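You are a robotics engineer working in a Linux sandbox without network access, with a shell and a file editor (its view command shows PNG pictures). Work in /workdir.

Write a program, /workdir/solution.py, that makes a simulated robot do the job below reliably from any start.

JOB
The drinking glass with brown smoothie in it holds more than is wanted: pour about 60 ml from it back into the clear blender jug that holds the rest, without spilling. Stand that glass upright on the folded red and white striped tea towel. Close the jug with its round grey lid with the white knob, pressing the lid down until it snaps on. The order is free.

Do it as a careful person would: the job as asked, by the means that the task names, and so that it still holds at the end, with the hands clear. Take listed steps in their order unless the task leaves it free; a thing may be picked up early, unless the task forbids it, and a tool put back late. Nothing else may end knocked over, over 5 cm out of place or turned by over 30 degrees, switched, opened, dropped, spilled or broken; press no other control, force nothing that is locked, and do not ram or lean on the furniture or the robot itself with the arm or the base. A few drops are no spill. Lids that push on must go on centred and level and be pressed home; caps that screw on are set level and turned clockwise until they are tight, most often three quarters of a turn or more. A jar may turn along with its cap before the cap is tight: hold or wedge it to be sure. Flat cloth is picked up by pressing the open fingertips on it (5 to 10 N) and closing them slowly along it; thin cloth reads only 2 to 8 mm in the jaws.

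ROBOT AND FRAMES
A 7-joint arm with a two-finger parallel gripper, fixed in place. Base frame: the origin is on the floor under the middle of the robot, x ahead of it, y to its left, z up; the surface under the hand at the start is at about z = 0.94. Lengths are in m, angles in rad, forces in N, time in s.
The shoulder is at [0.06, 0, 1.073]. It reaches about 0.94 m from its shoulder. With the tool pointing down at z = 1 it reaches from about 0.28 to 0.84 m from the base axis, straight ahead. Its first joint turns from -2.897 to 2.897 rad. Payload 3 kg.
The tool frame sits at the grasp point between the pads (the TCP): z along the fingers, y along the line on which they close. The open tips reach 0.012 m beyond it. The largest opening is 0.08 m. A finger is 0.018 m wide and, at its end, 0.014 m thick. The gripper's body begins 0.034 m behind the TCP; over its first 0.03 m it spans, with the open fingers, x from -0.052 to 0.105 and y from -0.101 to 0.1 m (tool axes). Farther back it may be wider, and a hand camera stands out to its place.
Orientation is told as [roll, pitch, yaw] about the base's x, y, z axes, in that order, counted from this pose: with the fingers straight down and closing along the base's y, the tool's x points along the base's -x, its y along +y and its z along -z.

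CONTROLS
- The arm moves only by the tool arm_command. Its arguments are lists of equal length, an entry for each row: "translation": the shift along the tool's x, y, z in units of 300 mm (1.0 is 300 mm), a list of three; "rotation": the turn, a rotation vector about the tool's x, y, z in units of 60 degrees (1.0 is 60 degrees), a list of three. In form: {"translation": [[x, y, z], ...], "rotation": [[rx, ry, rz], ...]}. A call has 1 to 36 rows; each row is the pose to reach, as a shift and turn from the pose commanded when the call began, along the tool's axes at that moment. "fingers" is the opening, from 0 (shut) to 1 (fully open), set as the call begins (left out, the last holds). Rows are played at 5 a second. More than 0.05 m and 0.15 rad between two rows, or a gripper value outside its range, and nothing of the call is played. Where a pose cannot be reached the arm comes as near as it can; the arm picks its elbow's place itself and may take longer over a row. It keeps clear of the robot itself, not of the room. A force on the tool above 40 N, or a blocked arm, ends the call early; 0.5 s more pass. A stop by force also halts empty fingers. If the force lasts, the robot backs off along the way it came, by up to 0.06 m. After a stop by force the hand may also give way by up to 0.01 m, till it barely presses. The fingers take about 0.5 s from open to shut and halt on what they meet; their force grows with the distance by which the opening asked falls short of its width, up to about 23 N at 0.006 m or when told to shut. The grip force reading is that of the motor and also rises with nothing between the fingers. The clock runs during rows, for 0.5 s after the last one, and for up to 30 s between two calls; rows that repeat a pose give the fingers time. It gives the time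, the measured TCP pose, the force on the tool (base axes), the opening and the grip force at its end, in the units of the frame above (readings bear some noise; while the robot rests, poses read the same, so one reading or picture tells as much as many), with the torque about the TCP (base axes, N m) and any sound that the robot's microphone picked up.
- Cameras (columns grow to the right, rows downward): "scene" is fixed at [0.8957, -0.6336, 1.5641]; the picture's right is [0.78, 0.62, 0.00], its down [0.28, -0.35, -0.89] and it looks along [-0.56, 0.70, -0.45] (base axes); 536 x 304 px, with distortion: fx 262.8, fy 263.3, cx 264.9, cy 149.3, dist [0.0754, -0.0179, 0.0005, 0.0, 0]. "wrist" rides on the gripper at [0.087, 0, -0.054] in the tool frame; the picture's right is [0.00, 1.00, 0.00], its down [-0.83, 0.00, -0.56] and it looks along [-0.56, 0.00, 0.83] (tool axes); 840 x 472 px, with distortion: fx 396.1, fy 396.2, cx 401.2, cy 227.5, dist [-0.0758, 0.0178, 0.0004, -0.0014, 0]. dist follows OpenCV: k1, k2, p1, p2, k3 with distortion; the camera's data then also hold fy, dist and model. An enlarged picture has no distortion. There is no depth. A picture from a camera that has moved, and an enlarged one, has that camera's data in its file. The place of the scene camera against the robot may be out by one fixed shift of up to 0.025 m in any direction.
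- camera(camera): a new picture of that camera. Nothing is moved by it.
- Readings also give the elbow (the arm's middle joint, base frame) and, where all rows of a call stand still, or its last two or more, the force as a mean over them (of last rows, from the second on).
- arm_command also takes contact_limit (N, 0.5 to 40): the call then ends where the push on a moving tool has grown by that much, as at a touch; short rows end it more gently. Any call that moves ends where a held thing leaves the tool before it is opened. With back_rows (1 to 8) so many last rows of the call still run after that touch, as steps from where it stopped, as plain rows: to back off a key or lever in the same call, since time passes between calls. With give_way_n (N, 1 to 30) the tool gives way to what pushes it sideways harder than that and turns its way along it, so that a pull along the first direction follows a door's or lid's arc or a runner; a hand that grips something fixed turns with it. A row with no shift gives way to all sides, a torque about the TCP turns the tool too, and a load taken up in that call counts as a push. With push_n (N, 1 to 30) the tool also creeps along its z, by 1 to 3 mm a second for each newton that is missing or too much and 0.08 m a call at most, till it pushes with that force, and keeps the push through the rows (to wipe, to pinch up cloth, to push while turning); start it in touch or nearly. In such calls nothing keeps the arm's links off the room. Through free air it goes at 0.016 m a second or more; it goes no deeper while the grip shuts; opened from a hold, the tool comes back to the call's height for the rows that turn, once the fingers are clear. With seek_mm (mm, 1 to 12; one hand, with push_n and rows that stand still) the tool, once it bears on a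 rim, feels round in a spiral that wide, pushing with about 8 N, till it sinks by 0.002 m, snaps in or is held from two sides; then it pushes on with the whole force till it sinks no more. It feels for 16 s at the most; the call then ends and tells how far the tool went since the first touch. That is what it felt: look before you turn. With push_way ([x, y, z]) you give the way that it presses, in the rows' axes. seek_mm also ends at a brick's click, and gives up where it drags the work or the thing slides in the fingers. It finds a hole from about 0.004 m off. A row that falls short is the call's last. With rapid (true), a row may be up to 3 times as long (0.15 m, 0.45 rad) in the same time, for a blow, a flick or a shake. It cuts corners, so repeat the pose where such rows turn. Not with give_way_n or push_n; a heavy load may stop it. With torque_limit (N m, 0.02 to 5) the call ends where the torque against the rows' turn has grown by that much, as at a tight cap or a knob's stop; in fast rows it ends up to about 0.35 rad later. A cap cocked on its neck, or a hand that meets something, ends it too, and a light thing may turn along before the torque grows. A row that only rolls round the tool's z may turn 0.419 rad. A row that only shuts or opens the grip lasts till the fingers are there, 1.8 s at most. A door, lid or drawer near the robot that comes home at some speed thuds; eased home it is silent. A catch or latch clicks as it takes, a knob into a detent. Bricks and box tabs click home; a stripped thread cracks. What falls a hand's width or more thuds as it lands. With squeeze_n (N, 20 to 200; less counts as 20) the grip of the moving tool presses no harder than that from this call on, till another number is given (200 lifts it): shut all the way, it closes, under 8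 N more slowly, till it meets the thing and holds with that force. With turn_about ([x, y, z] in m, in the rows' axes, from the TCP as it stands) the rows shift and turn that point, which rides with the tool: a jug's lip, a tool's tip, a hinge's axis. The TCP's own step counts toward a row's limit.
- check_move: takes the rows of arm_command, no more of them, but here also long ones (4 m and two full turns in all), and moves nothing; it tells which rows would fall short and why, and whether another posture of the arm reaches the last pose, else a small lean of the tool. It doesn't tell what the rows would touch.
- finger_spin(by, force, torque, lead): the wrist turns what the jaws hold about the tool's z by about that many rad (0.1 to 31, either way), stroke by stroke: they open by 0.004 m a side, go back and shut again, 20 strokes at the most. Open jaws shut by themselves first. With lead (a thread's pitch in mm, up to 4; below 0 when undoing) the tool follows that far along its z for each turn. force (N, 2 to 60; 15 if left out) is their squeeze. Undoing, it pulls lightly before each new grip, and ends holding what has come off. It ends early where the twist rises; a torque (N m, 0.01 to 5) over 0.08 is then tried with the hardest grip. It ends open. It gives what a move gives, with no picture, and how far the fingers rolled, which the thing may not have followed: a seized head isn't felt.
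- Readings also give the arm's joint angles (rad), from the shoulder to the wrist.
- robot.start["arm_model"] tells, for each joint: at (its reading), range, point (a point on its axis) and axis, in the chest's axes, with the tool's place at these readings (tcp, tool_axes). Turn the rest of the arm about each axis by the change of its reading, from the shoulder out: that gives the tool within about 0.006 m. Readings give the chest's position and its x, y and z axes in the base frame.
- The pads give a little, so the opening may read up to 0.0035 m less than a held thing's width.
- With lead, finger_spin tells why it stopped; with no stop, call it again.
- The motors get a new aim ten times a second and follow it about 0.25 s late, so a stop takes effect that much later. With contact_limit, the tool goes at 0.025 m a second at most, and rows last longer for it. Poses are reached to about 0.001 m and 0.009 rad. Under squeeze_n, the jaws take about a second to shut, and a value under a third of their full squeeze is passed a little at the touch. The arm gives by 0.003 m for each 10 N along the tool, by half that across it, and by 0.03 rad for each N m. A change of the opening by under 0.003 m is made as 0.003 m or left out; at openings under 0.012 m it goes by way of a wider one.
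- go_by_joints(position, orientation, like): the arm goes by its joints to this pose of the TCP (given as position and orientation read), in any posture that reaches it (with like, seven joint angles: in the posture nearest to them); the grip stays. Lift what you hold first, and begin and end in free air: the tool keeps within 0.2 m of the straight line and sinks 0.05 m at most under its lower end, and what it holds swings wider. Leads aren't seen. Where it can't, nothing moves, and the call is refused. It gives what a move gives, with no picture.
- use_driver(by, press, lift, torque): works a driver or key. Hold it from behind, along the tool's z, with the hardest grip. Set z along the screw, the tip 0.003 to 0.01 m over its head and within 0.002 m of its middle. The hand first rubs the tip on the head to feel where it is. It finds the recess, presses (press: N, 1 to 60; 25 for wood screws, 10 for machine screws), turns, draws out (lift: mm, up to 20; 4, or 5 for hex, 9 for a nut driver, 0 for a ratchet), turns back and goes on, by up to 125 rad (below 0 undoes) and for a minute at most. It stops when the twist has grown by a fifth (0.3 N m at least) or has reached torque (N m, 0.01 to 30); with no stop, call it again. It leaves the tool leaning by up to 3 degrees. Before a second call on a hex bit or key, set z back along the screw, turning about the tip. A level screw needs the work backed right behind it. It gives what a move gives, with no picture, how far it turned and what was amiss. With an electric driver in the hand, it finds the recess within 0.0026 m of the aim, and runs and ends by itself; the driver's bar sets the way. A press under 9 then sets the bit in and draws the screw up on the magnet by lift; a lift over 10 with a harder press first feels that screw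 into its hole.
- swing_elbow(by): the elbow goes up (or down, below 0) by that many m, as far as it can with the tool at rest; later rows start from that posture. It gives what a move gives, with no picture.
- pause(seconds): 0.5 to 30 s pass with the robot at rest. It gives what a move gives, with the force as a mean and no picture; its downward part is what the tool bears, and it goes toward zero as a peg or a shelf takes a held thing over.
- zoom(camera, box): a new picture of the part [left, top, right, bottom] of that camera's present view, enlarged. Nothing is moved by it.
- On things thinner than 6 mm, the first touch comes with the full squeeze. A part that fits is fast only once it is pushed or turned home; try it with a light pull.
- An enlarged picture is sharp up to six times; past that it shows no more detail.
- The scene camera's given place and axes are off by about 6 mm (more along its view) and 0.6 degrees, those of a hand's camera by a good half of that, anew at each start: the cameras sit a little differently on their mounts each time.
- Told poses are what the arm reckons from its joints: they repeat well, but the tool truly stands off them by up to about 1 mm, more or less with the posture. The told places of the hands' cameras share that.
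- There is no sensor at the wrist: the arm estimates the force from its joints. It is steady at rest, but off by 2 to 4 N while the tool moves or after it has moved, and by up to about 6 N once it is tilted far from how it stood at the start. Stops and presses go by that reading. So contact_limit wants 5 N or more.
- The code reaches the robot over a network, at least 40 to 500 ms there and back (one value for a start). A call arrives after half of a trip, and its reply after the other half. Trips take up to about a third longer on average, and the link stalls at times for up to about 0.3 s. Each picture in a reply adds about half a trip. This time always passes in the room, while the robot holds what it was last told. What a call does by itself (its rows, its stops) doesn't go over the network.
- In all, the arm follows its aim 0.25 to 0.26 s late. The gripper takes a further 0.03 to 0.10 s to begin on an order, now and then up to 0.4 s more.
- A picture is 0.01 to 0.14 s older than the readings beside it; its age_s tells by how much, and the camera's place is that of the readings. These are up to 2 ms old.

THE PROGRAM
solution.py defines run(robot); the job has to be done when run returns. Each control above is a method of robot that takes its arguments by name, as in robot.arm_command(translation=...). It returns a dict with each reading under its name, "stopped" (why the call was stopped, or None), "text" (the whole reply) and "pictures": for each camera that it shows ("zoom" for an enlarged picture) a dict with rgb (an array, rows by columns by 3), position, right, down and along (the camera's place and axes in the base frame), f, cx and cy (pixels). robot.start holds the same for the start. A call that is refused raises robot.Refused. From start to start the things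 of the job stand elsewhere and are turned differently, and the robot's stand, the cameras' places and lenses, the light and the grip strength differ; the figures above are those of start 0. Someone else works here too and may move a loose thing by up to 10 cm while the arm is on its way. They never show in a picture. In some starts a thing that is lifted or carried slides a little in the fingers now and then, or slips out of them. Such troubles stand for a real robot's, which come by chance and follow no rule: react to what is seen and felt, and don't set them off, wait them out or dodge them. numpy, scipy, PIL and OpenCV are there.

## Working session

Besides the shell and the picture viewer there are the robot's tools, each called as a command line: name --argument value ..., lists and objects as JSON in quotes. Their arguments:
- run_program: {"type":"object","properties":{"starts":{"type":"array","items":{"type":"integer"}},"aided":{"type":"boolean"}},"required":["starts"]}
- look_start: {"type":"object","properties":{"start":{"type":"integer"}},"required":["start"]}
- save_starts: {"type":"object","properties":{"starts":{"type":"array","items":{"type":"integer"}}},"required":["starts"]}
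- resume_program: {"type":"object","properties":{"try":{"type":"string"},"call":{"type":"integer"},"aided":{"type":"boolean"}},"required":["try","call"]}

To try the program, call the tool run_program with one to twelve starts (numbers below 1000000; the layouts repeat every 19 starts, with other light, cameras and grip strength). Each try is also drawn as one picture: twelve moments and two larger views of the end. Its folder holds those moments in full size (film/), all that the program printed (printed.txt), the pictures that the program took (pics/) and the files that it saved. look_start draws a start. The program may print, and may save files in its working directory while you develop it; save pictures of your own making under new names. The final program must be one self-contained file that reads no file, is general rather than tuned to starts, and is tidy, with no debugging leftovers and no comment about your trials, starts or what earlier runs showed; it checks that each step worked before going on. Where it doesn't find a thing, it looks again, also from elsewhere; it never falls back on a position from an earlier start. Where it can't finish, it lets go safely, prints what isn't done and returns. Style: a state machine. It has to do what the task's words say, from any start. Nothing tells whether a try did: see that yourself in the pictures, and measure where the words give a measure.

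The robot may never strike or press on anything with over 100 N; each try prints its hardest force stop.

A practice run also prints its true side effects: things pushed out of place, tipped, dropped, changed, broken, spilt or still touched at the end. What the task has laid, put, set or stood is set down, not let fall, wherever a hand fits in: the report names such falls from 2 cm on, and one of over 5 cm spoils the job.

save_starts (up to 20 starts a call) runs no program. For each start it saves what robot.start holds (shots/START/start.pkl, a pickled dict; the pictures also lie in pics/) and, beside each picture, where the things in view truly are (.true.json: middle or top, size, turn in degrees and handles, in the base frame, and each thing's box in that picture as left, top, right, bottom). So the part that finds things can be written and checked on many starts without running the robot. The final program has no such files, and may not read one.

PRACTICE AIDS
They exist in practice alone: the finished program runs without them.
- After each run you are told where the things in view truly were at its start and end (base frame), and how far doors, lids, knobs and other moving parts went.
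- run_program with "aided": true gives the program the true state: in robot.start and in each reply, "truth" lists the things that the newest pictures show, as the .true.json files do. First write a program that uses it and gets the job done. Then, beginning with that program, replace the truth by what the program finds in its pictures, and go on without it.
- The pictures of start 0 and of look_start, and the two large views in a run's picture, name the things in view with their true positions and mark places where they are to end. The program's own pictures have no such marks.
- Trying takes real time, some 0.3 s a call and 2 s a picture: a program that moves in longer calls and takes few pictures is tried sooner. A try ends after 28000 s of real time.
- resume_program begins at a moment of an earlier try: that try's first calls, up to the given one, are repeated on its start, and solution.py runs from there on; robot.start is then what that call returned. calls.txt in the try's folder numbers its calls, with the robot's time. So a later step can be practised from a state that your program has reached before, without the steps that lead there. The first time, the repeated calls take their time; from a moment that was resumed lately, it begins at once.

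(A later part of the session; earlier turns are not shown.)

View /workdir/pics/a.png

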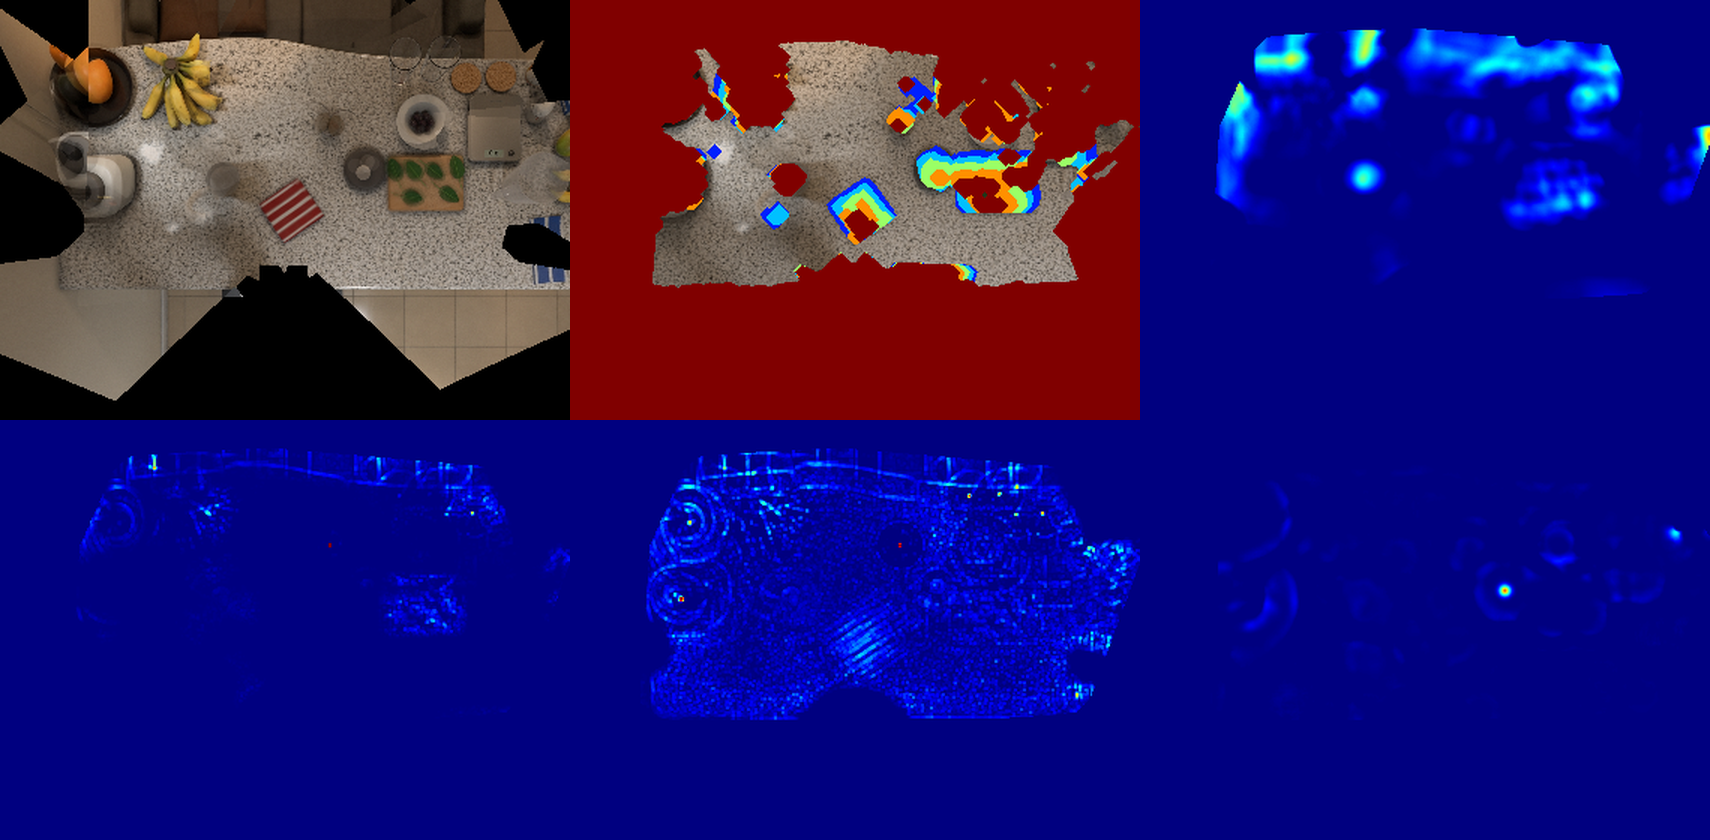

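```bash
cd /workdir; wc -l src/*.py dev/*.py; cat src/10_head.py src/20_kin.py src/30_plan.py src/40_arm.py
```

```text
    64 src/10_head.py
   141 src/20_kin.py
    67 src/30_plan.py
   118 src/40_arm.py
   196 src/50_view.py
   199 src/52_find.py
   157 src/54_held.py
    66 src/58_room.py
   358 src/60_job.py
    72 dev/base.py
     8 dev/cal.py
    22 dev/cam0.py
    30 dev/collect.py
    33 dev/ex1.py
    30 dev/ex2.py
    21 dev/ex3.py
    41 dev/ex4.py
    45 dev/ex5.py
    43 dev/kin.py
    29 dev/kin0.py
    27 dev/log.py
    14 dev/lp.py
    11 dev/mont.py
    10 dev/pk.py
    14 dev/t1.py
     8 dev/t10.py
    34 dev/t11.py
    14 dev/t12.py
    43 dev/t2.py
    18 dev/t3.py
     6 dev/t4.py
    17 dev/t5.py
    13 dev/t6.py
    15 dev/t7.py
     7 dev/t8.py
    13 dev/t9.py
    19 dev/tail.py
    30 dev/vis.py
  2053 total
"""Pour about 60 ml of smoothie from the glass back into the blender jug, stand
the glass on the striped tea towel and press the lid onto the jug.

The job runs as a state machine (class Job). Everything is found with the hand's
camera, whose mounting is calibrated on the speckled worktop. The glass is held
from the side and tipped forward; the camera looks into it and reads the level.

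A hand pose is [x, y, z, heading, dip]: the fingers point along the heading and
dip below the horizontal, close sideways, and the camera is on top.
"""
import itertools

import cv2
import numpy as np
from scipy import ndimage
from scipy.optimize import brentq, least_squares
from scipy.spatial.transform import Rotation

rad = np.radians
UP = np.array([0.0, 0.0, 1.0])

WANTED_ML = 60.0
WORKTOP_Z = 0.94

# The things of the job (m); heights count from their feet.
GLASS_HEIGHT = 0.114
GLASS_FOOT_RADIUS = 0.0315
GLASS_RIM_RADIUS = 0.0418
GLASS_WALL = 0.0024
GLASS_FLOOR = 0.0065
JUG_HEIGHT = 0.245
JUG_RADIUS = 0.066
JUG_SPOUT_REACH = 0.080
JUG_HANDLE_REACH = 0.125
LID_RADIUS = 0.069
LID_DISC_HEIGHT = 0.023
LID_HEIGHT = 0.049
LID_PLUG = 0.010
KNOB_RADIUS = 0.0215
TOWEL_SIDE = 0.16
TOWEL_HEIGHT = 0.017


class Trouble(Exception):
    """A step did not work out."""


def heading_vector(angle):
    return np.array([np.cos(angle), np.sin(angle), 0.0])


def wrap(angle):
    return (angle + np.pi) % (2 * np.pi) - np.pi


def at_height(point, z):
    return np.array([point[0], point[1], z])


def apart(a, b):
    """Distance between two places, seen from above."""
    return float(np.hypot(a[0] - b[0], a[1] - b[1]))


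# ---------------------------------------------------------------- the arm's geometry

SHOULDER = np.array([0.06, 0.0, 1.073])
UPPER_ARM = np.array([0.0825, 0.0, 0.316])
FOREARM = np.array([-0.0825, 0.0, 0.384])
WRIST_TO_TCP = np.array([-0.088, 0.0, 0.207])
JOINT_RANGE = np.array([[-2.862, 2.862], [-1.728, 1.728], [-2.862, 2.862], [0.5, 3.037],
                        [-2.862, 2.862], [-0.576, 3.124], [-3.648, 2.077]])
CAMERA_PLACE = np.array([0.087, 0.0, -0.054])
CAMERA_TILT = rad(34.2)
TOOL_DOWN = np.diag([-1.0, 1.0, -1.0])

# Balls (x, y, z, radius) that fill the hand and the links, each in its own frame.
HAND_BALLS = np.array(
    [[0, y, z, 0.025] for y in (-0.078, -0.04, 0, 0.04, 0.078) for z in (-0.058, -0.08)]
    + [[0, y, z, 0.013] for y in (-0.092, 0.092) for z in (-0.045, -0.092)]
    + [[0, y, z, 0.013] for y in (-0.052, 0.052) for z in (0.0, -0.022)]
    + [[-0.039, y, -0.052, 0.013] for y in (-0.01, 0.01)]
    + [[0.09, 0, -0.064, 0.028], [0.055, 0, -0.09, 0.022], [0, 0, -0.128, 0.046],
       [0, 0.062, -0.128, 0.028], [0, -0.062, -0.128, 0.028], [0, 0, -0.17, 0.048], [0, 0, -0.21, 0.05]])
WRIST_BALLS = np.array([[0, 0, 0, 0.06], [0, 0.075, 0, 0.057], [0, 0.075, -0.08, 0.045],
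                        [0, 0.065, -0.15, 0.045], [0, 0.01, -0.21, 0.062], [0, 0, -0.28, 0.062]])
UPPER_ARM_BALLS = np.array([[0.0825, 0.055, 0.316, 0.062], [0.0825, -0.055, 0.316, 0.062],
                            [0, 0, 0.25, 0.068], [0, 0, 0.17, 0.068]])
NOTHING_HELD = np.zeros((0, 4))


def matrices(*entries):
    stacked = np.stack(np.broadcast_arrays(*entries), -1).astype(float)
    return stacked.reshape(stacked.shape[:-1] + (3, 3))


def about_z(angle):
    c, s = np.cos(angle), np.sin(angle)
    return matrices(c, -s, 0, s, c, 0, 0, 0, 1)


def about_y(angle):
    c, s = np.cos(angle), np.sin(angle)
    return matrices(c, 0, s, 0, 1, 0, -s, 0, c)


def tool_axes(heading, dip):
    ch, sh, cd, sd = np.cos(heading), np.sin(heading), np.cos(dip), np.sin(dip)
    return matrices(ch * sd, sh, ch * cd, sh * sd, -ch, sh * cd, cd, 0, -sd)


def hand_pose(position, heading, dip):
    return np.array([*position, heading, dip])


def pose_with(point, place, heading, dip):
    """The hand pose that brings a point of the tool frame to a place."""
    return hand_pose(place - tool_axes(heading, dip) @ point, heading, dip)


def camera_pose(target, heading, slope, distance):
    """The hand pose whose camera looks at a target, down by the slope."""
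    sight = np.cos(slope) * heading_vector(heading) - np.sin(slope) * UP
    return pose_with(CAMERA_PLACE, target - distance * sight, heading, slope - CAMERA_TILT)


def azimuth(point):
    return np.arctan2(point[..., 1] - SHOULDER[1], point[..., 0] - SHOULDER[0])


def to_polar(pose):
    """Hand poses as [reach, azimuth, z, heading against the azimuth, dip]."""
    angle = azimuth(pose)
    reach = np.hypot(pose[..., 0] - SHOULDER[0], pose[..., 1] - SHOULDER[1])
    return np.stack([reach, angle, pose[..., 2], pose[..., 3] - angle, pose[..., 4]], -1)


def from_polar(polar):
    reach, angle, z, heading, dip = np.moveaxis(np.asarray(polar, float), -1, 0)
    return np.stack([SHOULDER[0] + reach * np.cos(angle), SHOULDER[1] + reach * np.sin(angle),
                     z, heading + angle, dip], -1)


def between(start, end, shares):
    """Poses on the way from start to end, swinging round the robot's base."""
    a, b = to_polar(start)[..., None, :], to_polar(end)[..., None, :]
    return from_polar(a + (b - a) * np.asarray(shares)[:, None])


def effort(start, end, step, turn):
    """The number of steps of that size between poses."""
    change = end - start
    return np.maximum(np.linalg.norm(change[..., :3], axis=-1) / step,
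                      np.linalg.norm(change[..., 3:], axis=-1) / turn)


class Links:
    """Places and axes of the links for a batch of joint angles."""

    def __init__(self, joints):
        q = joints.T
        first = about_z(q[0])
        second = first @ about_y(q[1])
        self.upper = second @ about_z(q[2])
        fourth = self.upper @ about_y(q[3])
        self.fore = fourth @ about_z(q[4])
        sixth = self.fore @ about_y(q[5])
        self.tool = sixth @ about_z(q[6])
        self.elbow = SHOULDER + self.upper @ UPPER_ARM
        self.wrist = self.elbow + fourth @ FOREARM
        self.tcp = self.wrist + sixth @ WRIST_TO_TCP
        self.axes = np.stack([first[..., 2], first[..., 1], second[..., 2], self.upper[..., 1],
                              fourth[..., 2], self.fore[..., 1], sixth[..., 2]], 1)

    def jacobian(self):
        shoulder = np.broadcast_to(SHOULDER, self.tcp.shape)
        pivots = np.stack([shoulder] * 3 + [self.elbow, self.wrist, self.wrist, self.tcp], 1)
        levers = np.cross(self.axes, self.tcp[:, None] - pivots)
        return np.concatenate([levers, self.axes], 2).transpose(0, 2, 1)

    def miss(self, poses):
        """Shift and turn that are left to the poses."""
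        goal = tool_axes(poses[:, 3], poses[:, 4])
        turn = 0.5 * np.cross(self.tool, goal, axis=1).sum(2)
        return np.hstack([poses[:, :3] - self.tcp, turn])

    def balls(self, held):
        """Centres and radii of the balls: the held thing's, the hand's, then the links'."""
        parts = [(np.vstack([held, HAND_BALLS]), self.tcp, self.tool),
                 (WRIST_BALLS, self.wrist, self.fore), (UPPER_ARM_BALLS, SHOULDER[None], self.upper)]
        centres = [origin[:, None] + balls[:, :3] @ axes.transpose(0, 2, 1) for balls, origin, axes in parts]
        return np.concatenate(centres, 1), np.concatenate([part[0][:, 3] for part in parts])


def follow(joints, poses):
    """Joint angles after a small step to the poses, by the least joint motion."""
    for _ in range(2):
        links = Links(joints)
        jacobian = links.jacobian()
        gram = jacobian @ jacobian.transpose(0, 2, 1) + 2e-5 * np.eye(6)
        change = (jacobian.transpose(0, 2, 1) @ np.linalg.solve(gram, links.miss(poses)[..., None]))[..., 0]
        joints = np.clip(joints + np.clip(change, -0.4, 0.4), JOINT_RANGE[:, 0], JOINT_RANGE[:, 1])
    return joints


# ---------------------------------------------------------------- obstacles and routes

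CELL = 0.005
MAP_CORNER = np.array([-0.25, -0.95])
MAP_SHAPE = (280, 380)
MAP_POINTS = MAP_CORNER + CELL * np.moveaxis(np.indices(MAP_SHAPE), 0, -1)
OUT_OF_REACH = 1000.0
COLLISION = 100.0


def disc_cells(centre, radius):
    return np.linalg.norm(MAP_POINTS - centre[:2], axis=-1) <= radius


class Obstacle:
    """Cells of the map that are taken up to a height, and the room to leave them."""

    def __init__(self, cells, height, margin, weight=1.0, hand_only=False):
        self.distance = ndimage.distance_transform_edt(~cells) * CELL if cells.any() else np.ones(MAP_SHAPE)
        self.top, self.margin, self.weight, self.hand_only = WORKTOP_Z + height, margin, weight, hand_only

    def cost(self, cells, heights, radii):
        gap = np.hypot(self.distance[cells], np.maximum(heights - self.top, 0.0)) - radii
        if self.hand_only:
            gap = gap[:, :-len(WRIST_BALLS) - len(UPPER_ARM_BALLS)]
        gap = gap.min(1)
        near = np.maximum(1 - gap / self.margin, 0.0)
        return self.weight * (10 * near ** 2 + COLLISION * (gap < 0))


def route_costs(joints, routes, obstacles, held=NOTHING_HELD, aimed_at=(), last_legs=0):
    """Plays a batch of routes (route, key pose, pose) on the arm's model and rates them.

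    The obstacles aimed_at count on all but the last legs.
    """
    count, keys = routes.shape[:2]
    joints = np.tile(joints, (count, 1))
    crowding, strain, travel = np.zeros((3, count))
    failed = np.zeros(count, bool)
    for leg in range(keys - 1):
        alive = np.flatnonzero(~failed)
        if not len(alive):
            break
        start, end = routes[alive, leg], routes[alive, leg + 1]
        steps = int(np.ceil(effort(start, end, 0.025, 0.1).max())) + 1
        present = [*obstacles, *(aimed_at if leg < keys - 1 - last_legs else ())]
        q = joints[alive]
        for poses in between(start, end, np.arange(1, steps + 1) / steps).transpose(1, 0, 2):
            before, q = q, follow(q, poses)
            links = Links(q)
            miss = links.miss(poses)
            failed[alive] |= (np.abs(miss[:, :3]).max(1) > 0.002) | (np.abs(miss[:, 3:]).max(1) > 0.01)
            centres, radii = links.balls(held)
            index = np.clip(np.rint((centres[..., :2] - MAP_CORNER) / CELL), 0, np.array(MAP_SHAPE) - 1).astype(int)
            cells, heights = (index[..., 0], index[..., 1]), centres[..., 2]
            cost = sum(obstacle.cost(cells, heights, radii) for obstacle in present)
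            lowest = (heights - radii)[:, -len(WRIST_BALLS) - len(UPPER_ARM_BALLS):].min(1) - WORKTOP_Z
            cost = cost + 10 * np.maximum(1 - lowest / 0.04, 0) ** 2 + COLLISION * (lowest < 0.005)
            crowding[alive] = np.maximum(crowding[alive], cost)
            slack = np.minimum(q - JOINT_RANGE[:, 0], JOINT_RANGE[:, 1] - q).min(1)
            strain[alive] = np.maximum(strain[alive], 6 * np.maximum(1 - slack / 0.25, 0) ** 2)
            travel[alive] += np.linalg.norm(q - before, axis=1) + 0.02 * cost / steps
        joints[alive] = q
    strain += np.maximum(np.abs(joints[:, 2]) - 1.0, 0)
    return crowding + strain + 0.25 * travel + OUT_OF_REACH * failed


# ---------------------------------------------------------------- moving

BRISK = (0.042, 0.125)
CAREFUL = (0.028, 0.08)
SLOW = (0.01, 0.04)
MOST_ROWS = 36


class Arm:
    """Turns hand poses into rows, and keeps track of the pose last commanded."""

    def __init__(self, robot):
        self.robot = robot
        self.heading = np.pi
        self.note(robot.start, 1.0)

    def note(self, reply, trust):
        """Takes a reading, and draws the commanded pose toward it by the share trust."""
        self.reading = reply
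        self.position = np.array(reply["position"], float)
        self.axes = Rotation.from_euler("xyz", reply["orientation"]).as_matrix() @ TOOL_DOWN
        self.joints = np.array(reply["joint angles"], float)
        self.gap = reply["finger_gap"]
        if trust >= 1.0:
            self.aim, self.aim_axes = self.position, self.axes
        else:
            turn = Rotation.from_matrix(self.aim_axes.T @ self.axes).as_rotvec()
            self.aim = self.aim + trust * (self.position - self.aim)
            self.aim_axes = self.aim_axes @ Rotation.from_rotvec(0.5 * trust * turn).as_matrix()
        self.heading += wrap(np.arctan2(self.aim_axes[0, 1], -self.aim_axes[1, 1]) - self.heading)

    @property
    def pose(self):
        return hand_pose(self.aim, self.heading, np.arctan2(-self.aim_axes[2, 2], self.aim_axes[2, 0]))

    @property
    def force(self):
        return np.array(self.reading.get("mean force", self.reading["force"]), float)

    def rows(self, poses):
        poses = np.asarray(poses)
        turns = Rotation.from_matrix(self.aim_axes.T @ tool_axes(poses[:, 3], poses[:, 4])).as_rotvec()
        return {"translation": ((poses[:, :3] - self.aim) @ self.aim_axes / 0.3).tolist(),
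                "rotation": (turns / rad(60)).tolist()}

    def play(self, poses, trust=0.6, **options):
        """One call. Tells whether it ran to its end."""
        reply = self.robot.arm_command(**self.rows(poses), **options)
        self.aim, self.heading = poses[-1][:3], poses[-1][3]
        self.aim_axes = tool_axes(*poses[-1][3:])
        whole = not reply["stopped"] and "out of reach" not in reply["text"]
        self.note(reply, trust if whole else 1.0)
        return whole

    def paced(self, keys, pace):
        """The way through the key poses as calls whose rows start and stop gently."""
        keys = [self.pose, *keys]
        shares = np.linspace(0, 1, 41)
        way = np.vstack([between(a, b, shares) for a, b in zip(keys, keys[1:])])
        covered = np.r_[0, np.cumsum(effort(way[:-1], way[1:], *pace) + 1e-9)]
        calls = int(np.ceil(covered[-1] / (MOST_ROWS - 4)))
        length = covered[-1] / calls
        speeds = np.r_[0.35, 0.7, np.ones(max(int(np.ceil(length - 2.1)), 0)), 0.7, 0.35]
        marks = np.cumsum(speeds) / speeds.sum()
        return [np.column_stack([np.interp((call + marks) * length, covered, column) for column in way.T])
                for call in range(calls)]

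    def move(self, *keys, pace=BRISK, **options):
        """Goes through the key poses and comes to rest, or raises Trouble."""
        for poses in self.paced(keys, pace):
            if not self.play(np.vstack([poses, poses[-1]]), **options):
                raise Trouble(f"a move ended early ({self.reading['stopped'] or 'out of reach'})")

    def settle(self, pose):
        """Takes out what is left between the measured pose and the one wanted."""
        for _ in range(2):
            if np.linalg.norm(self.position - pose[:3]) < 0.0008:
                break
            self.aim = self.position
            self.play([pose] * 2)

    def touch(self, pose, limit):
        """Creeps toward a pose. Tells whether it met something on the way."""
        steps = int(np.ceil(effort(self.pose, pose, 0.001, 0.02)))
        steps = int(np.clip(steps, 1, MOST_ROWS))
        return not self.play(between(self.pose, pose, np.arange(1, steps + 1) / steps), contact_limit=limit)

    def stay(self, seconds, trust=0.0, **options):
        rows = [[0.0, 0.0, 0.0]] * max(int(round(seconds * 5)), 1)
        self.note(self.robot.arm_command(translation=rows, rotation=rows, **options), trust)

    def raise_elbow(self):
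        try:
            self.note(self.robot.swing_elbow(by=0.3), 0.6)
        except self.robot.Refused:
            pass

    def can_follow(self, keys):
        """The robot's own word on whether all of a route is in reach."""
        keys = [self.pose, *keys]
        parts = MOST_ROWS // (len(keys) - 1)
        shares = np.arange(1, parts + 1) / parts
        way = np.vstack([between(a, b, shares) for a, b in zip(keys, keys[1:])])
        try:
            return "every row is in reach" in self.robot.check_move(**self.rows(way))["text"]
        except self.robot.Refused:
            return True

    def choose(self, routes, obstacles, extra=0.0, **options):
        """The index of the best route (each a list of key poses) that can be followed, and its cost."""
        routes = np.array([[self.pose, *route] for route in routes])
        costs = route_costs(self.joints, routes, obstacles, **options) + extra
        for index in np.argsort(costs)[:8]:
            if costs[index] < OUT_OF_REACH and self.can_follow(routes[index, 1:]):
                return int(index), float(costs[index])
        return None, np.inf
```

```bash
cd /workdir; cat src/50_view.py src/52_find.py
```

```text
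# ---------------------------------------------------------------- pictures

class Camera:
    """How the hand's camera truly sits (shift and turn in its own axes), and its colour of the worktop."""

    def __init__(self):
        self.error = np.zeros(6)
        self.white = np.full(3, 128.0)

    def place(self, told_position, told_axes, error=None):
        error = self.error if error is None else error
        return told_position + told_axes @ error[:3], told_axes @ Rotation.from_rotvec(error[3:]).as_matrix()


class View:
    """A picture of the hand's camera, and where its pixels lie in the room."""

    def __init__(self, picture, camera, tcp, tool, gap):
        self.rgb = np.asarray(picture["rgb"], np.float32)
        self.told = (np.array(picture["position"], float),
                     np.column_stack([picture[name] for name in ("right", "down", "along")]))
        self.focal = np.array([picture["f"], picture.get("fy", picture["f"])])
        self.middle = np.array([picture["cx"], picture["cy"]])
        self.dist = np.array(picture.get("dist", np.zeros(5)), float)
        self.camera, self.tcp, self.tool = camera, tcp, tool
        self.clear = np.ones(self.rgb.shape[:2], np.float32)
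        for side in (-1, 1):
            corners = [[x, side * (gap / 2 + y), z] for x in (-0.012, 0.013)
                       for y, z in ((-0.002, 0.013), (0.017, 0.013), (-0.002, -0.034), (0.045, -0.034))]
            self.hide(tcp + np.array(corners) @ tool.T)

    @property
    def position(self):
        return self.camera.place(*self.told)[0]

    @property
    def grey(self):
        """Logarithm of the brightness against the worktop's."""
        return np.log((self.rgb.mean(2) + 12) / (self.camera.white.mean() + 12)).astype(np.float32)

    def tint(self, first, second):
        """Logarithm of the ratio of two colour channels against the worktop's."""
        tones = np.log((blur(self.rgb, 0.8) + 4) / (self.camera.white + 4))
        return (tones[..., first] - tones[..., second]).astype(np.float32)

    @property
    def warmth(self):
        return self.tint(0, 2)

    @property
    def brown(self):
        """From 0 to 1: how much each pixel looks like smoothie."""
        warmth = self.warmth
        off_hue = np.abs(self.tint(0, 1) - 0.33 * warmth) - 0.05 * warmth
        return ramp(warmth, 0.12, 0.36) * ramp(warmth, 1.4, 1.1) * ramp(off_hue, 0.08, 0.03) * ramp(self.grey, 0.35, 0.05)

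    @property
    def red(self):
        return ramp(self.tint(0, 1), 0.45, 0.75) * ramp(self.tint(1, 2), 0.45, 0.25)

    @property
    def slate(self):
        """From 0 to 1: how much each pixel looks like the lid's grey."""
        return ramp(blur(self.grey, 1.0), -0.3, -0.55) * ramp(self.grey, -1.7, -1.4) * ramp(np.abs(self.warmth), 0.3, 0.15)

    def pixels(self, points):
        position, axes = self.camera.place(*self.told)
        local = (points - position) @ axes
        x, y = np.moveaxis(np.clip(local[..., :2] / np.maximum(local[..., 2:], 1e-3), -1.6, 1.6), -1, 0)
        k1, k2, p1, p2, k3 = self.dist
        r2 = x * x + y * y
        gain = 1 + r2 * (k1 + r2 * (k2 + r2 * k3))
        bent = np.stack([x * gain + 2 * p1 * x * y + p2 * (r2 + 2 * x * x),
                         y * gain + p1 * (r2 + 2 * y * y) + 2 * p2 * x * y], -1)
        return np.where(local[..., 2:] > 0.01, bent * self.focal + self.middle, -1000.0)

    def hide(self, points, rim=6):
        """Marks the outline of these points as covered."""
        outline = cv2.convexHull(np.rint(self.pixels(points)).astype(np.int32))
        cv2.fillConvexPoly(self.clear, outline, 0.0)
        cv2.polylines(self.clear, [outline], True, 0.0, 2 * rim)

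    def sample(self, points, image=None, hidden=True):
        """The image at a two-dimensional array of points, and which of them are in the picture and not hidden."""
        at = self.pixels(points).astype(np.float32)
        values = cv2.remap(self.rgb if image is None else image, at, None, cv2.INTER_LINEAR,
                           borderMode=cv2.BORDER_REPLICATE)
        clear = self.clear if hidden else np.ones_like(self.clear)
        return values, cv2.remap(clear, at, None, cv2.INTER_LINEAR) > 0.99


def plane(corner, shape, cell, height):
    """A level grid of points at a height over the worktop."""
    points = np.full((*shape, 3), WORKTOP_Z + height)
    points[..., :2] = corner + cell * np.moveaxis(np.indices(shape), 0, -1)
    return points


def blur(image, sigma):
    return cv2.GaussianBlur(np.asarray(image, np.float32), (0, 0), sigma)


def ramp(values, zero, one):
    return np.clip((values - zero) / (one - zero), 0.0, 1.0)


def peak_offset(before, at, after):
    """Where a parabola through three neighbours peaks, from the middle one."""
    bend = before - 2 * at + after
    return np.where(bend < 0, 0.5 * (before - after) / np.minimum(bend, -1e-9), 0.0)


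# ---------------------------------------------------------------- the worktop

GRAIN_CELL = CELL / 3
GRAIN_POINTS = plane(MAP_CORNER - GRAIN_CELL, 3 * np.array(MAP_SHAPE), GRAIN_CELL, 0.0)
CLUTTER_HEIGHTS = (0.0, 0.03, 0.06, 0.1, 0.14, 0.19)


def grain(view):
    """The speckle of the worktop as seen from above, and where it is in sight."""
    grey, seen = view.sample(GRAIN_POINTS, view.grey)
    seen &= np.linalg.norm(GRAIN_POINTS - view.position, axis=-1) < 2.3 * (view.position[2] - WORKTOP_Z)
    speckle = blur(grey, 1.0) - blur(grey, 3.0)
    return speckle / np.sqrt(blur(speckle ** 2, 3.0) + 1e-4) * seen, seen


def matched_spots(first, second, half=14, search=9):
    """Pairs of places at which two views put the same bit of speckle."""
    reach = half + search
    whole = cv2.erode((first[1] & second[1]).astype(np.uint8), np.ones((2 * reach + 1,) * 2), borderValue=0)
    pairs = []
    for i, j in 2 * half * np.argwhere(whole[::2 * half, ::2 * half]):
        score = cv2.matchTemplate(second[0][i - reach:i + reach + 1, j - reach:j + reach + 1],
                                  first[0][i - half:i + half + 1, j - half:j + half + 1], cv2.TM_CCOEFF_NORMED)
        a, b = np.unravel_index(score.argmax(), score.shape)
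        if score[a, b] > 0.75 and 0 < a < 2 * search and 0 < b < 2 * search:
            shift = [a - search + peak_offset(*score[a - 1:a + 2, b]), b - search + peak_offset(*score[a, b - 1:b + 2]), 0]
            pairs.append([GRAIN_POINTS[i, j], GRAIN_POINTS[i, j] + GRAIN_CELL * np.array(shift)])
    return np.array(pairs).reshape(-1, 2, 3)


def calibrate(views, camera):
    """Sets the camera's mounting so that all views agree on the worktop, and takes the worktop's colour."""
    grains = [grain(view) for view in views]
    sights, colours = [], []
    for a, b in itertools.combinations(range(len(views)), 2):
        spots = matched_spots(grains[a], grains[b])
        for side, index in enumerate((a, b)):
            position, axes = camera.place(*views[index].told)
            sights.append((views[index].told, (spots[:, side] - position) @ axes))
            if len(spots):
                colours.append(views[index].sample(spots[None, :, side])[0][0])

    def misses(error):
        hits = []
        for told, rays in sights:
            position, axes = camera.place(*told, error)
            ways = rays @ axes.T
            hits.append(position[:2] + ways[:, :2] * (WORKTOP_Z - position[2]) / ways[:, 2:])
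        gaps = (np.vstack(hits[0::2]) - np.vstack(hits[1::2])).ravel() / 0.0007
        return np.r_[gaps / (1 + gaps ** 2) ** 0.25 * np.sqrt(60 / len(gaps)), error / ([0.003] * 3 + [0.005] * 3)]

    if sum(len(rays) for _, rays in sights) >= 100:
        camera.error = least_squares(misses, camera.error, x_scale=0.001).x
        camera.white = np.median(np.vstack(colours), 0)


def bare_cells(views):
    """For each view, the cells of the map in which it sees the same speckle as a view from elsewhere."""
    ground = plane(MAP_CORNER, MAP_SHAPE, CELL, 0.0)
    speckles, powers, plausible, leans = [], [], [], []
    for view in views:
        speckle, seen = grain(view)
        warmth = view.sample(ground, blur(view.warmth, 2.0))[0]
        speckles.append(speckle)
        powers.append(blur(speckle ** 2, 5.0)[1::3, 1::3])
        plausible.append(seen[1::3, 1::3] & (np.abs(warmth) < 0.3))
        leans.append((MAP_POINTS - view.position[:2]) / (view.position[2] - WORKTOP_Z))
    bare = np.zeros((len(views), *MAP_SHAPE), bool)
    for a, b in itertools.combinations(range(len(views)), 2):
        likeness = blur(speckles[a] * speckles[b], 5.0)[1::3, 1::3] / np.sqrt(powers[a] * powers[b] + 1e-9)
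        same = (likeness > 0.62) & plausible[a] & plausible[b] & (np.linalg.norm(leans[a] - leans[b], axis=-1) > 0.22)
        bare[[a, b]] |= ndimage.binary_opening(same, iterations=3)
    return bare


def taken_cells(views, bare, height):
    """The cells in which something may reach up to a height: no line of sight to bare worktop passes there."""
    free = bare.any(0)
    for view, cells in zip(views, bare):
        eye = view.position
        stretch = (eye[2] - WORKTOP_Z) / (eye[2] - WORKTOP_Z - height)
        foot = (eye[:2] + (MAP_POINTS - eye[:2]) * stretch - MAP_CORNER) / CELL
        free = free | ndimage.map_coordinates(cells, np.moveaxis(foot, -1, 0), order=0)
    return ndimage.binary_dilation(ndimage.binary_opening(~free, iterations=2), iterations=2)
# ---------------------------------------------------------------- finding the things

JUG_USUAL_LEVEL = 0.14
JUG_LIQUID_RADIUS = 0.056
JUG_TAPER = 0.07
RIM_LINE_RADIUS = GLASS_RIM_RADIUS - GLASS_WALL / 2


def radii_around(reach, cell):
    steps = np.arange(-int(reach / cell) - 1, int(reach / cell) + 2) * cell
    return np.hypot(*np.meshgrid(steps, steps))


def ring_mean(views, images, height, inner, outer):
    """For each cell of the map, the mean of the images over a level ring around it; steep views count most."""
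    points = plane(MAP_CORNER, MAP_SHAPE, CELL, height)
    radii = radii_around(outer, CELL)
    kernel = ((radii >= inner) & (radii <= outer)).astype(np.float32)
    total, weight = np.zeros((2, *MAP_SHAPE), np.float32)
    for view, image in zip(views, images):
        values, seen = view.sample(points, image)
        steepness = seen * ((view.position[2] - points[..., 2]) / np.linalg.norm(points - view.position, axis=-1)) ** 4
        total += values * steepness
        weight += steepness
    total, weight, share = (cv2.filter2D(layer, -1, kernel / kernel.sum())
                            for layer in (total, weight, (weight > 0).astype(np.float32)))
    return total / np.maximum(weight, 1e-4) * ramp(share, 0.15, 0.4)


def best_spots(score, least, count=3):
    """Places on the worktop at the highest peaks of a map."""
    score = blur(score, 1.0)
    peaks = np.argwhere((score >= ndimage.maximum_filter(score, 15)) & (score > least))
    peaks = sorted(peaks, key=lambda peak: -score[tuple(peak)])[:count]
    return [at_height(MAP_POINTS[tuple(peak)], WORKTOP_Z) for peak in peaks]


def jug_map(views):
    browns = [view.brown for view in views]
    return (ring_mean(views, browns, JUG_USUAL_LEVEL, 0.0, 0.055)
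            - 0.8 * ring_mean(views, browns, JUG_USUAL_LEVEL, 0.065, 0.09))


def lid_map(views, foot=0.0):
    slates = [view.slate for view in views]
    pales = [ramp(view.grey, -0.3, 0.0) * ramp(np.abs(view.warmth), 0.4, 0.2) for view in views]
    top = foot + LID_DISC_HEIGHT
    disc = ring_mean(views, slates, top, 0.04, 0.064) - ring_mean(views, slates, top, 0.08, 0.095)
    return disc * ring_mean(views, pales, foot + LID_HEIGHT, 0.0, 0.02)


def towel_map(views):
    return ring_mean(views, [view.red for view in views], TOWEL_HEIGHT, 0.0, 0.085)


def rim_map(views, foot=0.0):
    """How dark a thin line runs round each cell of the map where a glass's rim would be."""
    points = GRAIN_POINTS + (foot + GLASS_HEIGHT - 0.001) * UP
    off = radii_around(RIM_LINE_RADIUS + 0.004, GRAIN_CELL) - RIM_LINE_RADIUS
    kernel = np.exp(-0.5 * (off / 0.0012) ** 2).astype(np.float32)
    total, weight = np.zeros((2, *points.shape[:2]), np.float32)
    for view in views:
        grey, seen = view.sample(points, view.grey)
        line = np.clip(blur(grey, 2.2) - blur(grey, 0.6), -0.15, 0.15) / 0.15
        steepness = seen * ((view.position[2] - points[..., 2]) / np.linalg.norm(points - view.position, axis=-1)) ** 2
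        total += line * steepness
        weight += steepness
    total, weight, share = (cv2.filter2D(layer, -1, kernel / kernel.sum())
                            for layer in (total, weight, (weight > 0).astype(np.float32)))
    return ndimage.maximum_filter(total / np.maximum(weight, 1e-4) * ramp(share, 0.3, 0.6), 5)[1::3, 1::3]


def glass_map(views, foot=0.0):
    browns = [view.brown for view in views]
    filled = np.maximum(*(ring_mean(views, browns, foot + height, 0.0, 0.02) for height in (0.02, 0.04)))
    return filled * rim_map(views, foot)


def fit_circle(view, image, centre, radius, reach, kernel, angles=None, free_radius=False):
    """Fits a level circle to the places where the image matches a kernel that runs outward.

    Gives the centre, the radius and the share of the round that lies on the circle.
    """
    angles = np.linspace(0, 2 * np.pi, 120, endpoint=False) if angles is None else angles
    ways = np.stack([np.cos(angles), np.sin(angles), 0 * angles], -1)
    centre, pad, fits = np.array(centre, float), len(kernel) // 2, np.zeros(len(angles))
    for span in (reach, reach / 2, 0.002):
        offsets = np.arange(-int(span / PROFILE_STEP) - pad, int(span / PROFILE_STEP) + pad + 1) * PROFILE_STEP
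        values, seen = view.sample(centre + ways[:, None] * (radius + offsets)[:, None], image)
        response = ndimage.correlate1d(values * 1.0, kernel, axis=1)[:, pad:-pad]
        response[~ndimage.minimum_filter1d(seen, len(kernel), axis=1)[:, pad:-pad]] = 0.0
        rows, best = np.arange(len(angles)), response[:, 1:-1].argmax(1) + 1
        strength = ramp(response[rows, best], 0.05, 0.15)
        found = offsets[pad + best] + PROFILE_STEP * np.clip(
            peak_offset(*(response[rows, best + k] for k in (-1, 0, 1))), -1, 1)
        design = np.column_stack([ways[:, :2], np.full(len(angles), float(free_radius))])
        change = np.zeros(3)
        for scale in np.geomspace(span, 0.0006, 8):
            weight = strength / (1 + ((found - design @ change) / scale) ** 2) ** 2
            change = np.linalg.solve(design.T * weight @ design + 0.01 * np.eye(3), design.T * weight @ found)
        centre[:2] += change[:2]
        radius += change[2]
        fits = strength * (np.abs(found - design @ change) < 0.001)
    return centre, radius, float(fits.mean())


PROFILE_STEP = 0.00025
PROFILE = np.arange(-14, 15) * PROFILE_STEP
FALL = -PROFILE * np.exp(-0.5 * (PROFILE / 0.0009) ** 2)
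FALL /= FALL.clip(0).sum()
DARK_LINE = np.exp(-0.5 * (PROFILE / 0.0018) ** 2) / 0.0018 - np.exp(-0.5 * (PROFILE / 0.0009) ** 2) / 0.0009
DARK_LINE = (DARK_LINE - DARK_LINE.mean()) / (DARK_LINE - DARK_LINE.mean()).clip(0).sum()


def first_found(measure, score, least, area):
    """What measure gives at the best spot of a map at which it gives anything."""
    return next((found for found in map(measure, best_spots(score * area, least)) if found is not None), None)


def find_jug(view, area):
    """The jug's place and the level in it, from the smoothie's disc seen from above, or None."""

    def measure(guess):
        centre, radius, share = fit_circle(view, view.warmth - 0.3 * view.grey, guess + JUG_USUAL_LEVEL * UP,
                                           JUG_LIQUID_RADIUS, 0.022, FALL, free_radius=True)
        if share < 0.55 or abs(radius - JUG_LIQUID_RADIUS) > 0.012:
            return None
        depth = view.position[2] - centre[2]
        rise = (radius - JUG_LIQUID_RADIUS) / (JUG_TAPER + radius / depth)
        return at_height(centre + (view.position - centre) * rise / depth, WORKTOP_Z), JUG_USUAL_LEVEL + rise

    return first_found(measure, jug_map([view]), 0.3, area)


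def glimpse_jug(view, area, level):
    """The jug's place from a part of the smoothie's disc, whose level is known, or None."""

    def measure(guess):
        radius = JUG_LIQUID_RADIUS + JUG_TAPER * (level - JUG_USUAL_LEVEL)
        centre, _, share = fit_circle(view, view.warmth - 0.3 * view.grey, guess + level * UP, radius, 0.025, FALL)
        return at_height(centre, WORKTOP_Z) if share > 0.25 else None

    return first_found(measure, jug_map([view]), 0.3, area)


def find_handle(view, jug):
    """The direction of the jug's handle, whose top is a smooth pale bar, or None."""
    angles = rad(np.arange(0, 360, 2))
    ways = np.stack([np.cos(angles), np.sin(angles), 0 * angles], -1)
    bar = jug + (JUG_HEIGHT - 0.01) * UP + ways[:, None] * np.linspace(0.08, 0.108, 20)[:, None]
    rough = np.sqrt(blur((blur(view.grey, 1.0) - blur(view.grey, 2.5)) ** 2, 2.0))
    looks = ramp(rough, 0.03, 0.012) * ramp(view.grey, -0.5, -0.2) * ramp(view.rgb.min(2), 245, 225)
    values, seen = view.sample(bar, (looks * ramp(np.abs(view.warmth), 0.4, 0.25)).astype(np.float32))
    score = ndimage.gaussian_filter1d((values * seen).mean(1), 1.5, mode="wrap")
    score -= np.maximum(np.roll(score, 9), np.roll(score, -9))
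    best = score.argmax()
    rival = score[np.abs(wrap(angles - angles[best])) > rad(25)].max()
    return angles[best] if score[best] > max(0.3, 2 * rival) else None


def find_glass(view, area, foot=0.0):
    """The place of the upright glass with smoothie in it, from its rim, or None."""

    def measure(guess):
        centre, _, share = fit_circle(view, view.grey, guess + (foot + GLASS_HEIGHT - BEAD_RADIUS) * UP,
                                      RIM_LINE_RADIUS, 0.006, DARK_LINE)
        return at_height(centre, WORKTOP_Z) if share > 0.4 else None

    return first_found(measure, glass_map([view], foot), 0.03, area)


def find_lid(view, area, foot=0.0):
    """The lid's place, from the far side of its knob's top, or None."""

    def measure(guess):
        away = np.arctan2(*(guess - view.position)[1::-1])
        centre, radius, share = fit_circle(view, view.grey, guess + (foot + LID_HEIGHT - 0.002) * UP, KNOB_RADIUS,
                                           0.01, FALL, away + np.linspace(-2.0, 2.0, 80), free_radius=True)
        return at_height(centre, WORKTOP_Z) if share > 0.6 and abs(radius - KNOB_RADIUS) < 0.004 else None

    return first_found(measure, lid_map([view], foot), 0.3, area)


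def find_towel(view, area):
    """The towel's middle and the direction of its sides, where its whole outline is seen, or None."""

    def measure(guess):
        points = plane(guess[:2] - 0.15, (151, 151), 0.002, TOWEL_HEIGHT - 0.004)
        red, seen = view.sample(points, view.red)
        cloth = ndimage.binary_closing(ndimage.binary_opening((red > 0.5) & seen), np.ones((3, 3)), iterations=6)
        labels, count = ndimage.label(cloth)
        if not count:
            return None
        spots = points[labels == np.bincount(labels[cloth]).argmax()][:, :2]
        middle, sides, turn = cv2.minAreaRect(spots.astype(np.float32))
        whole = np.abs(np.array(sides) - TOWEL_SIDE).max() < 0.025
        return (at_height(middle, WORKTOP_Z), rad(turn)) if whole else None

    return first_found(measure, towel_map([view]), 0.25, area)
```

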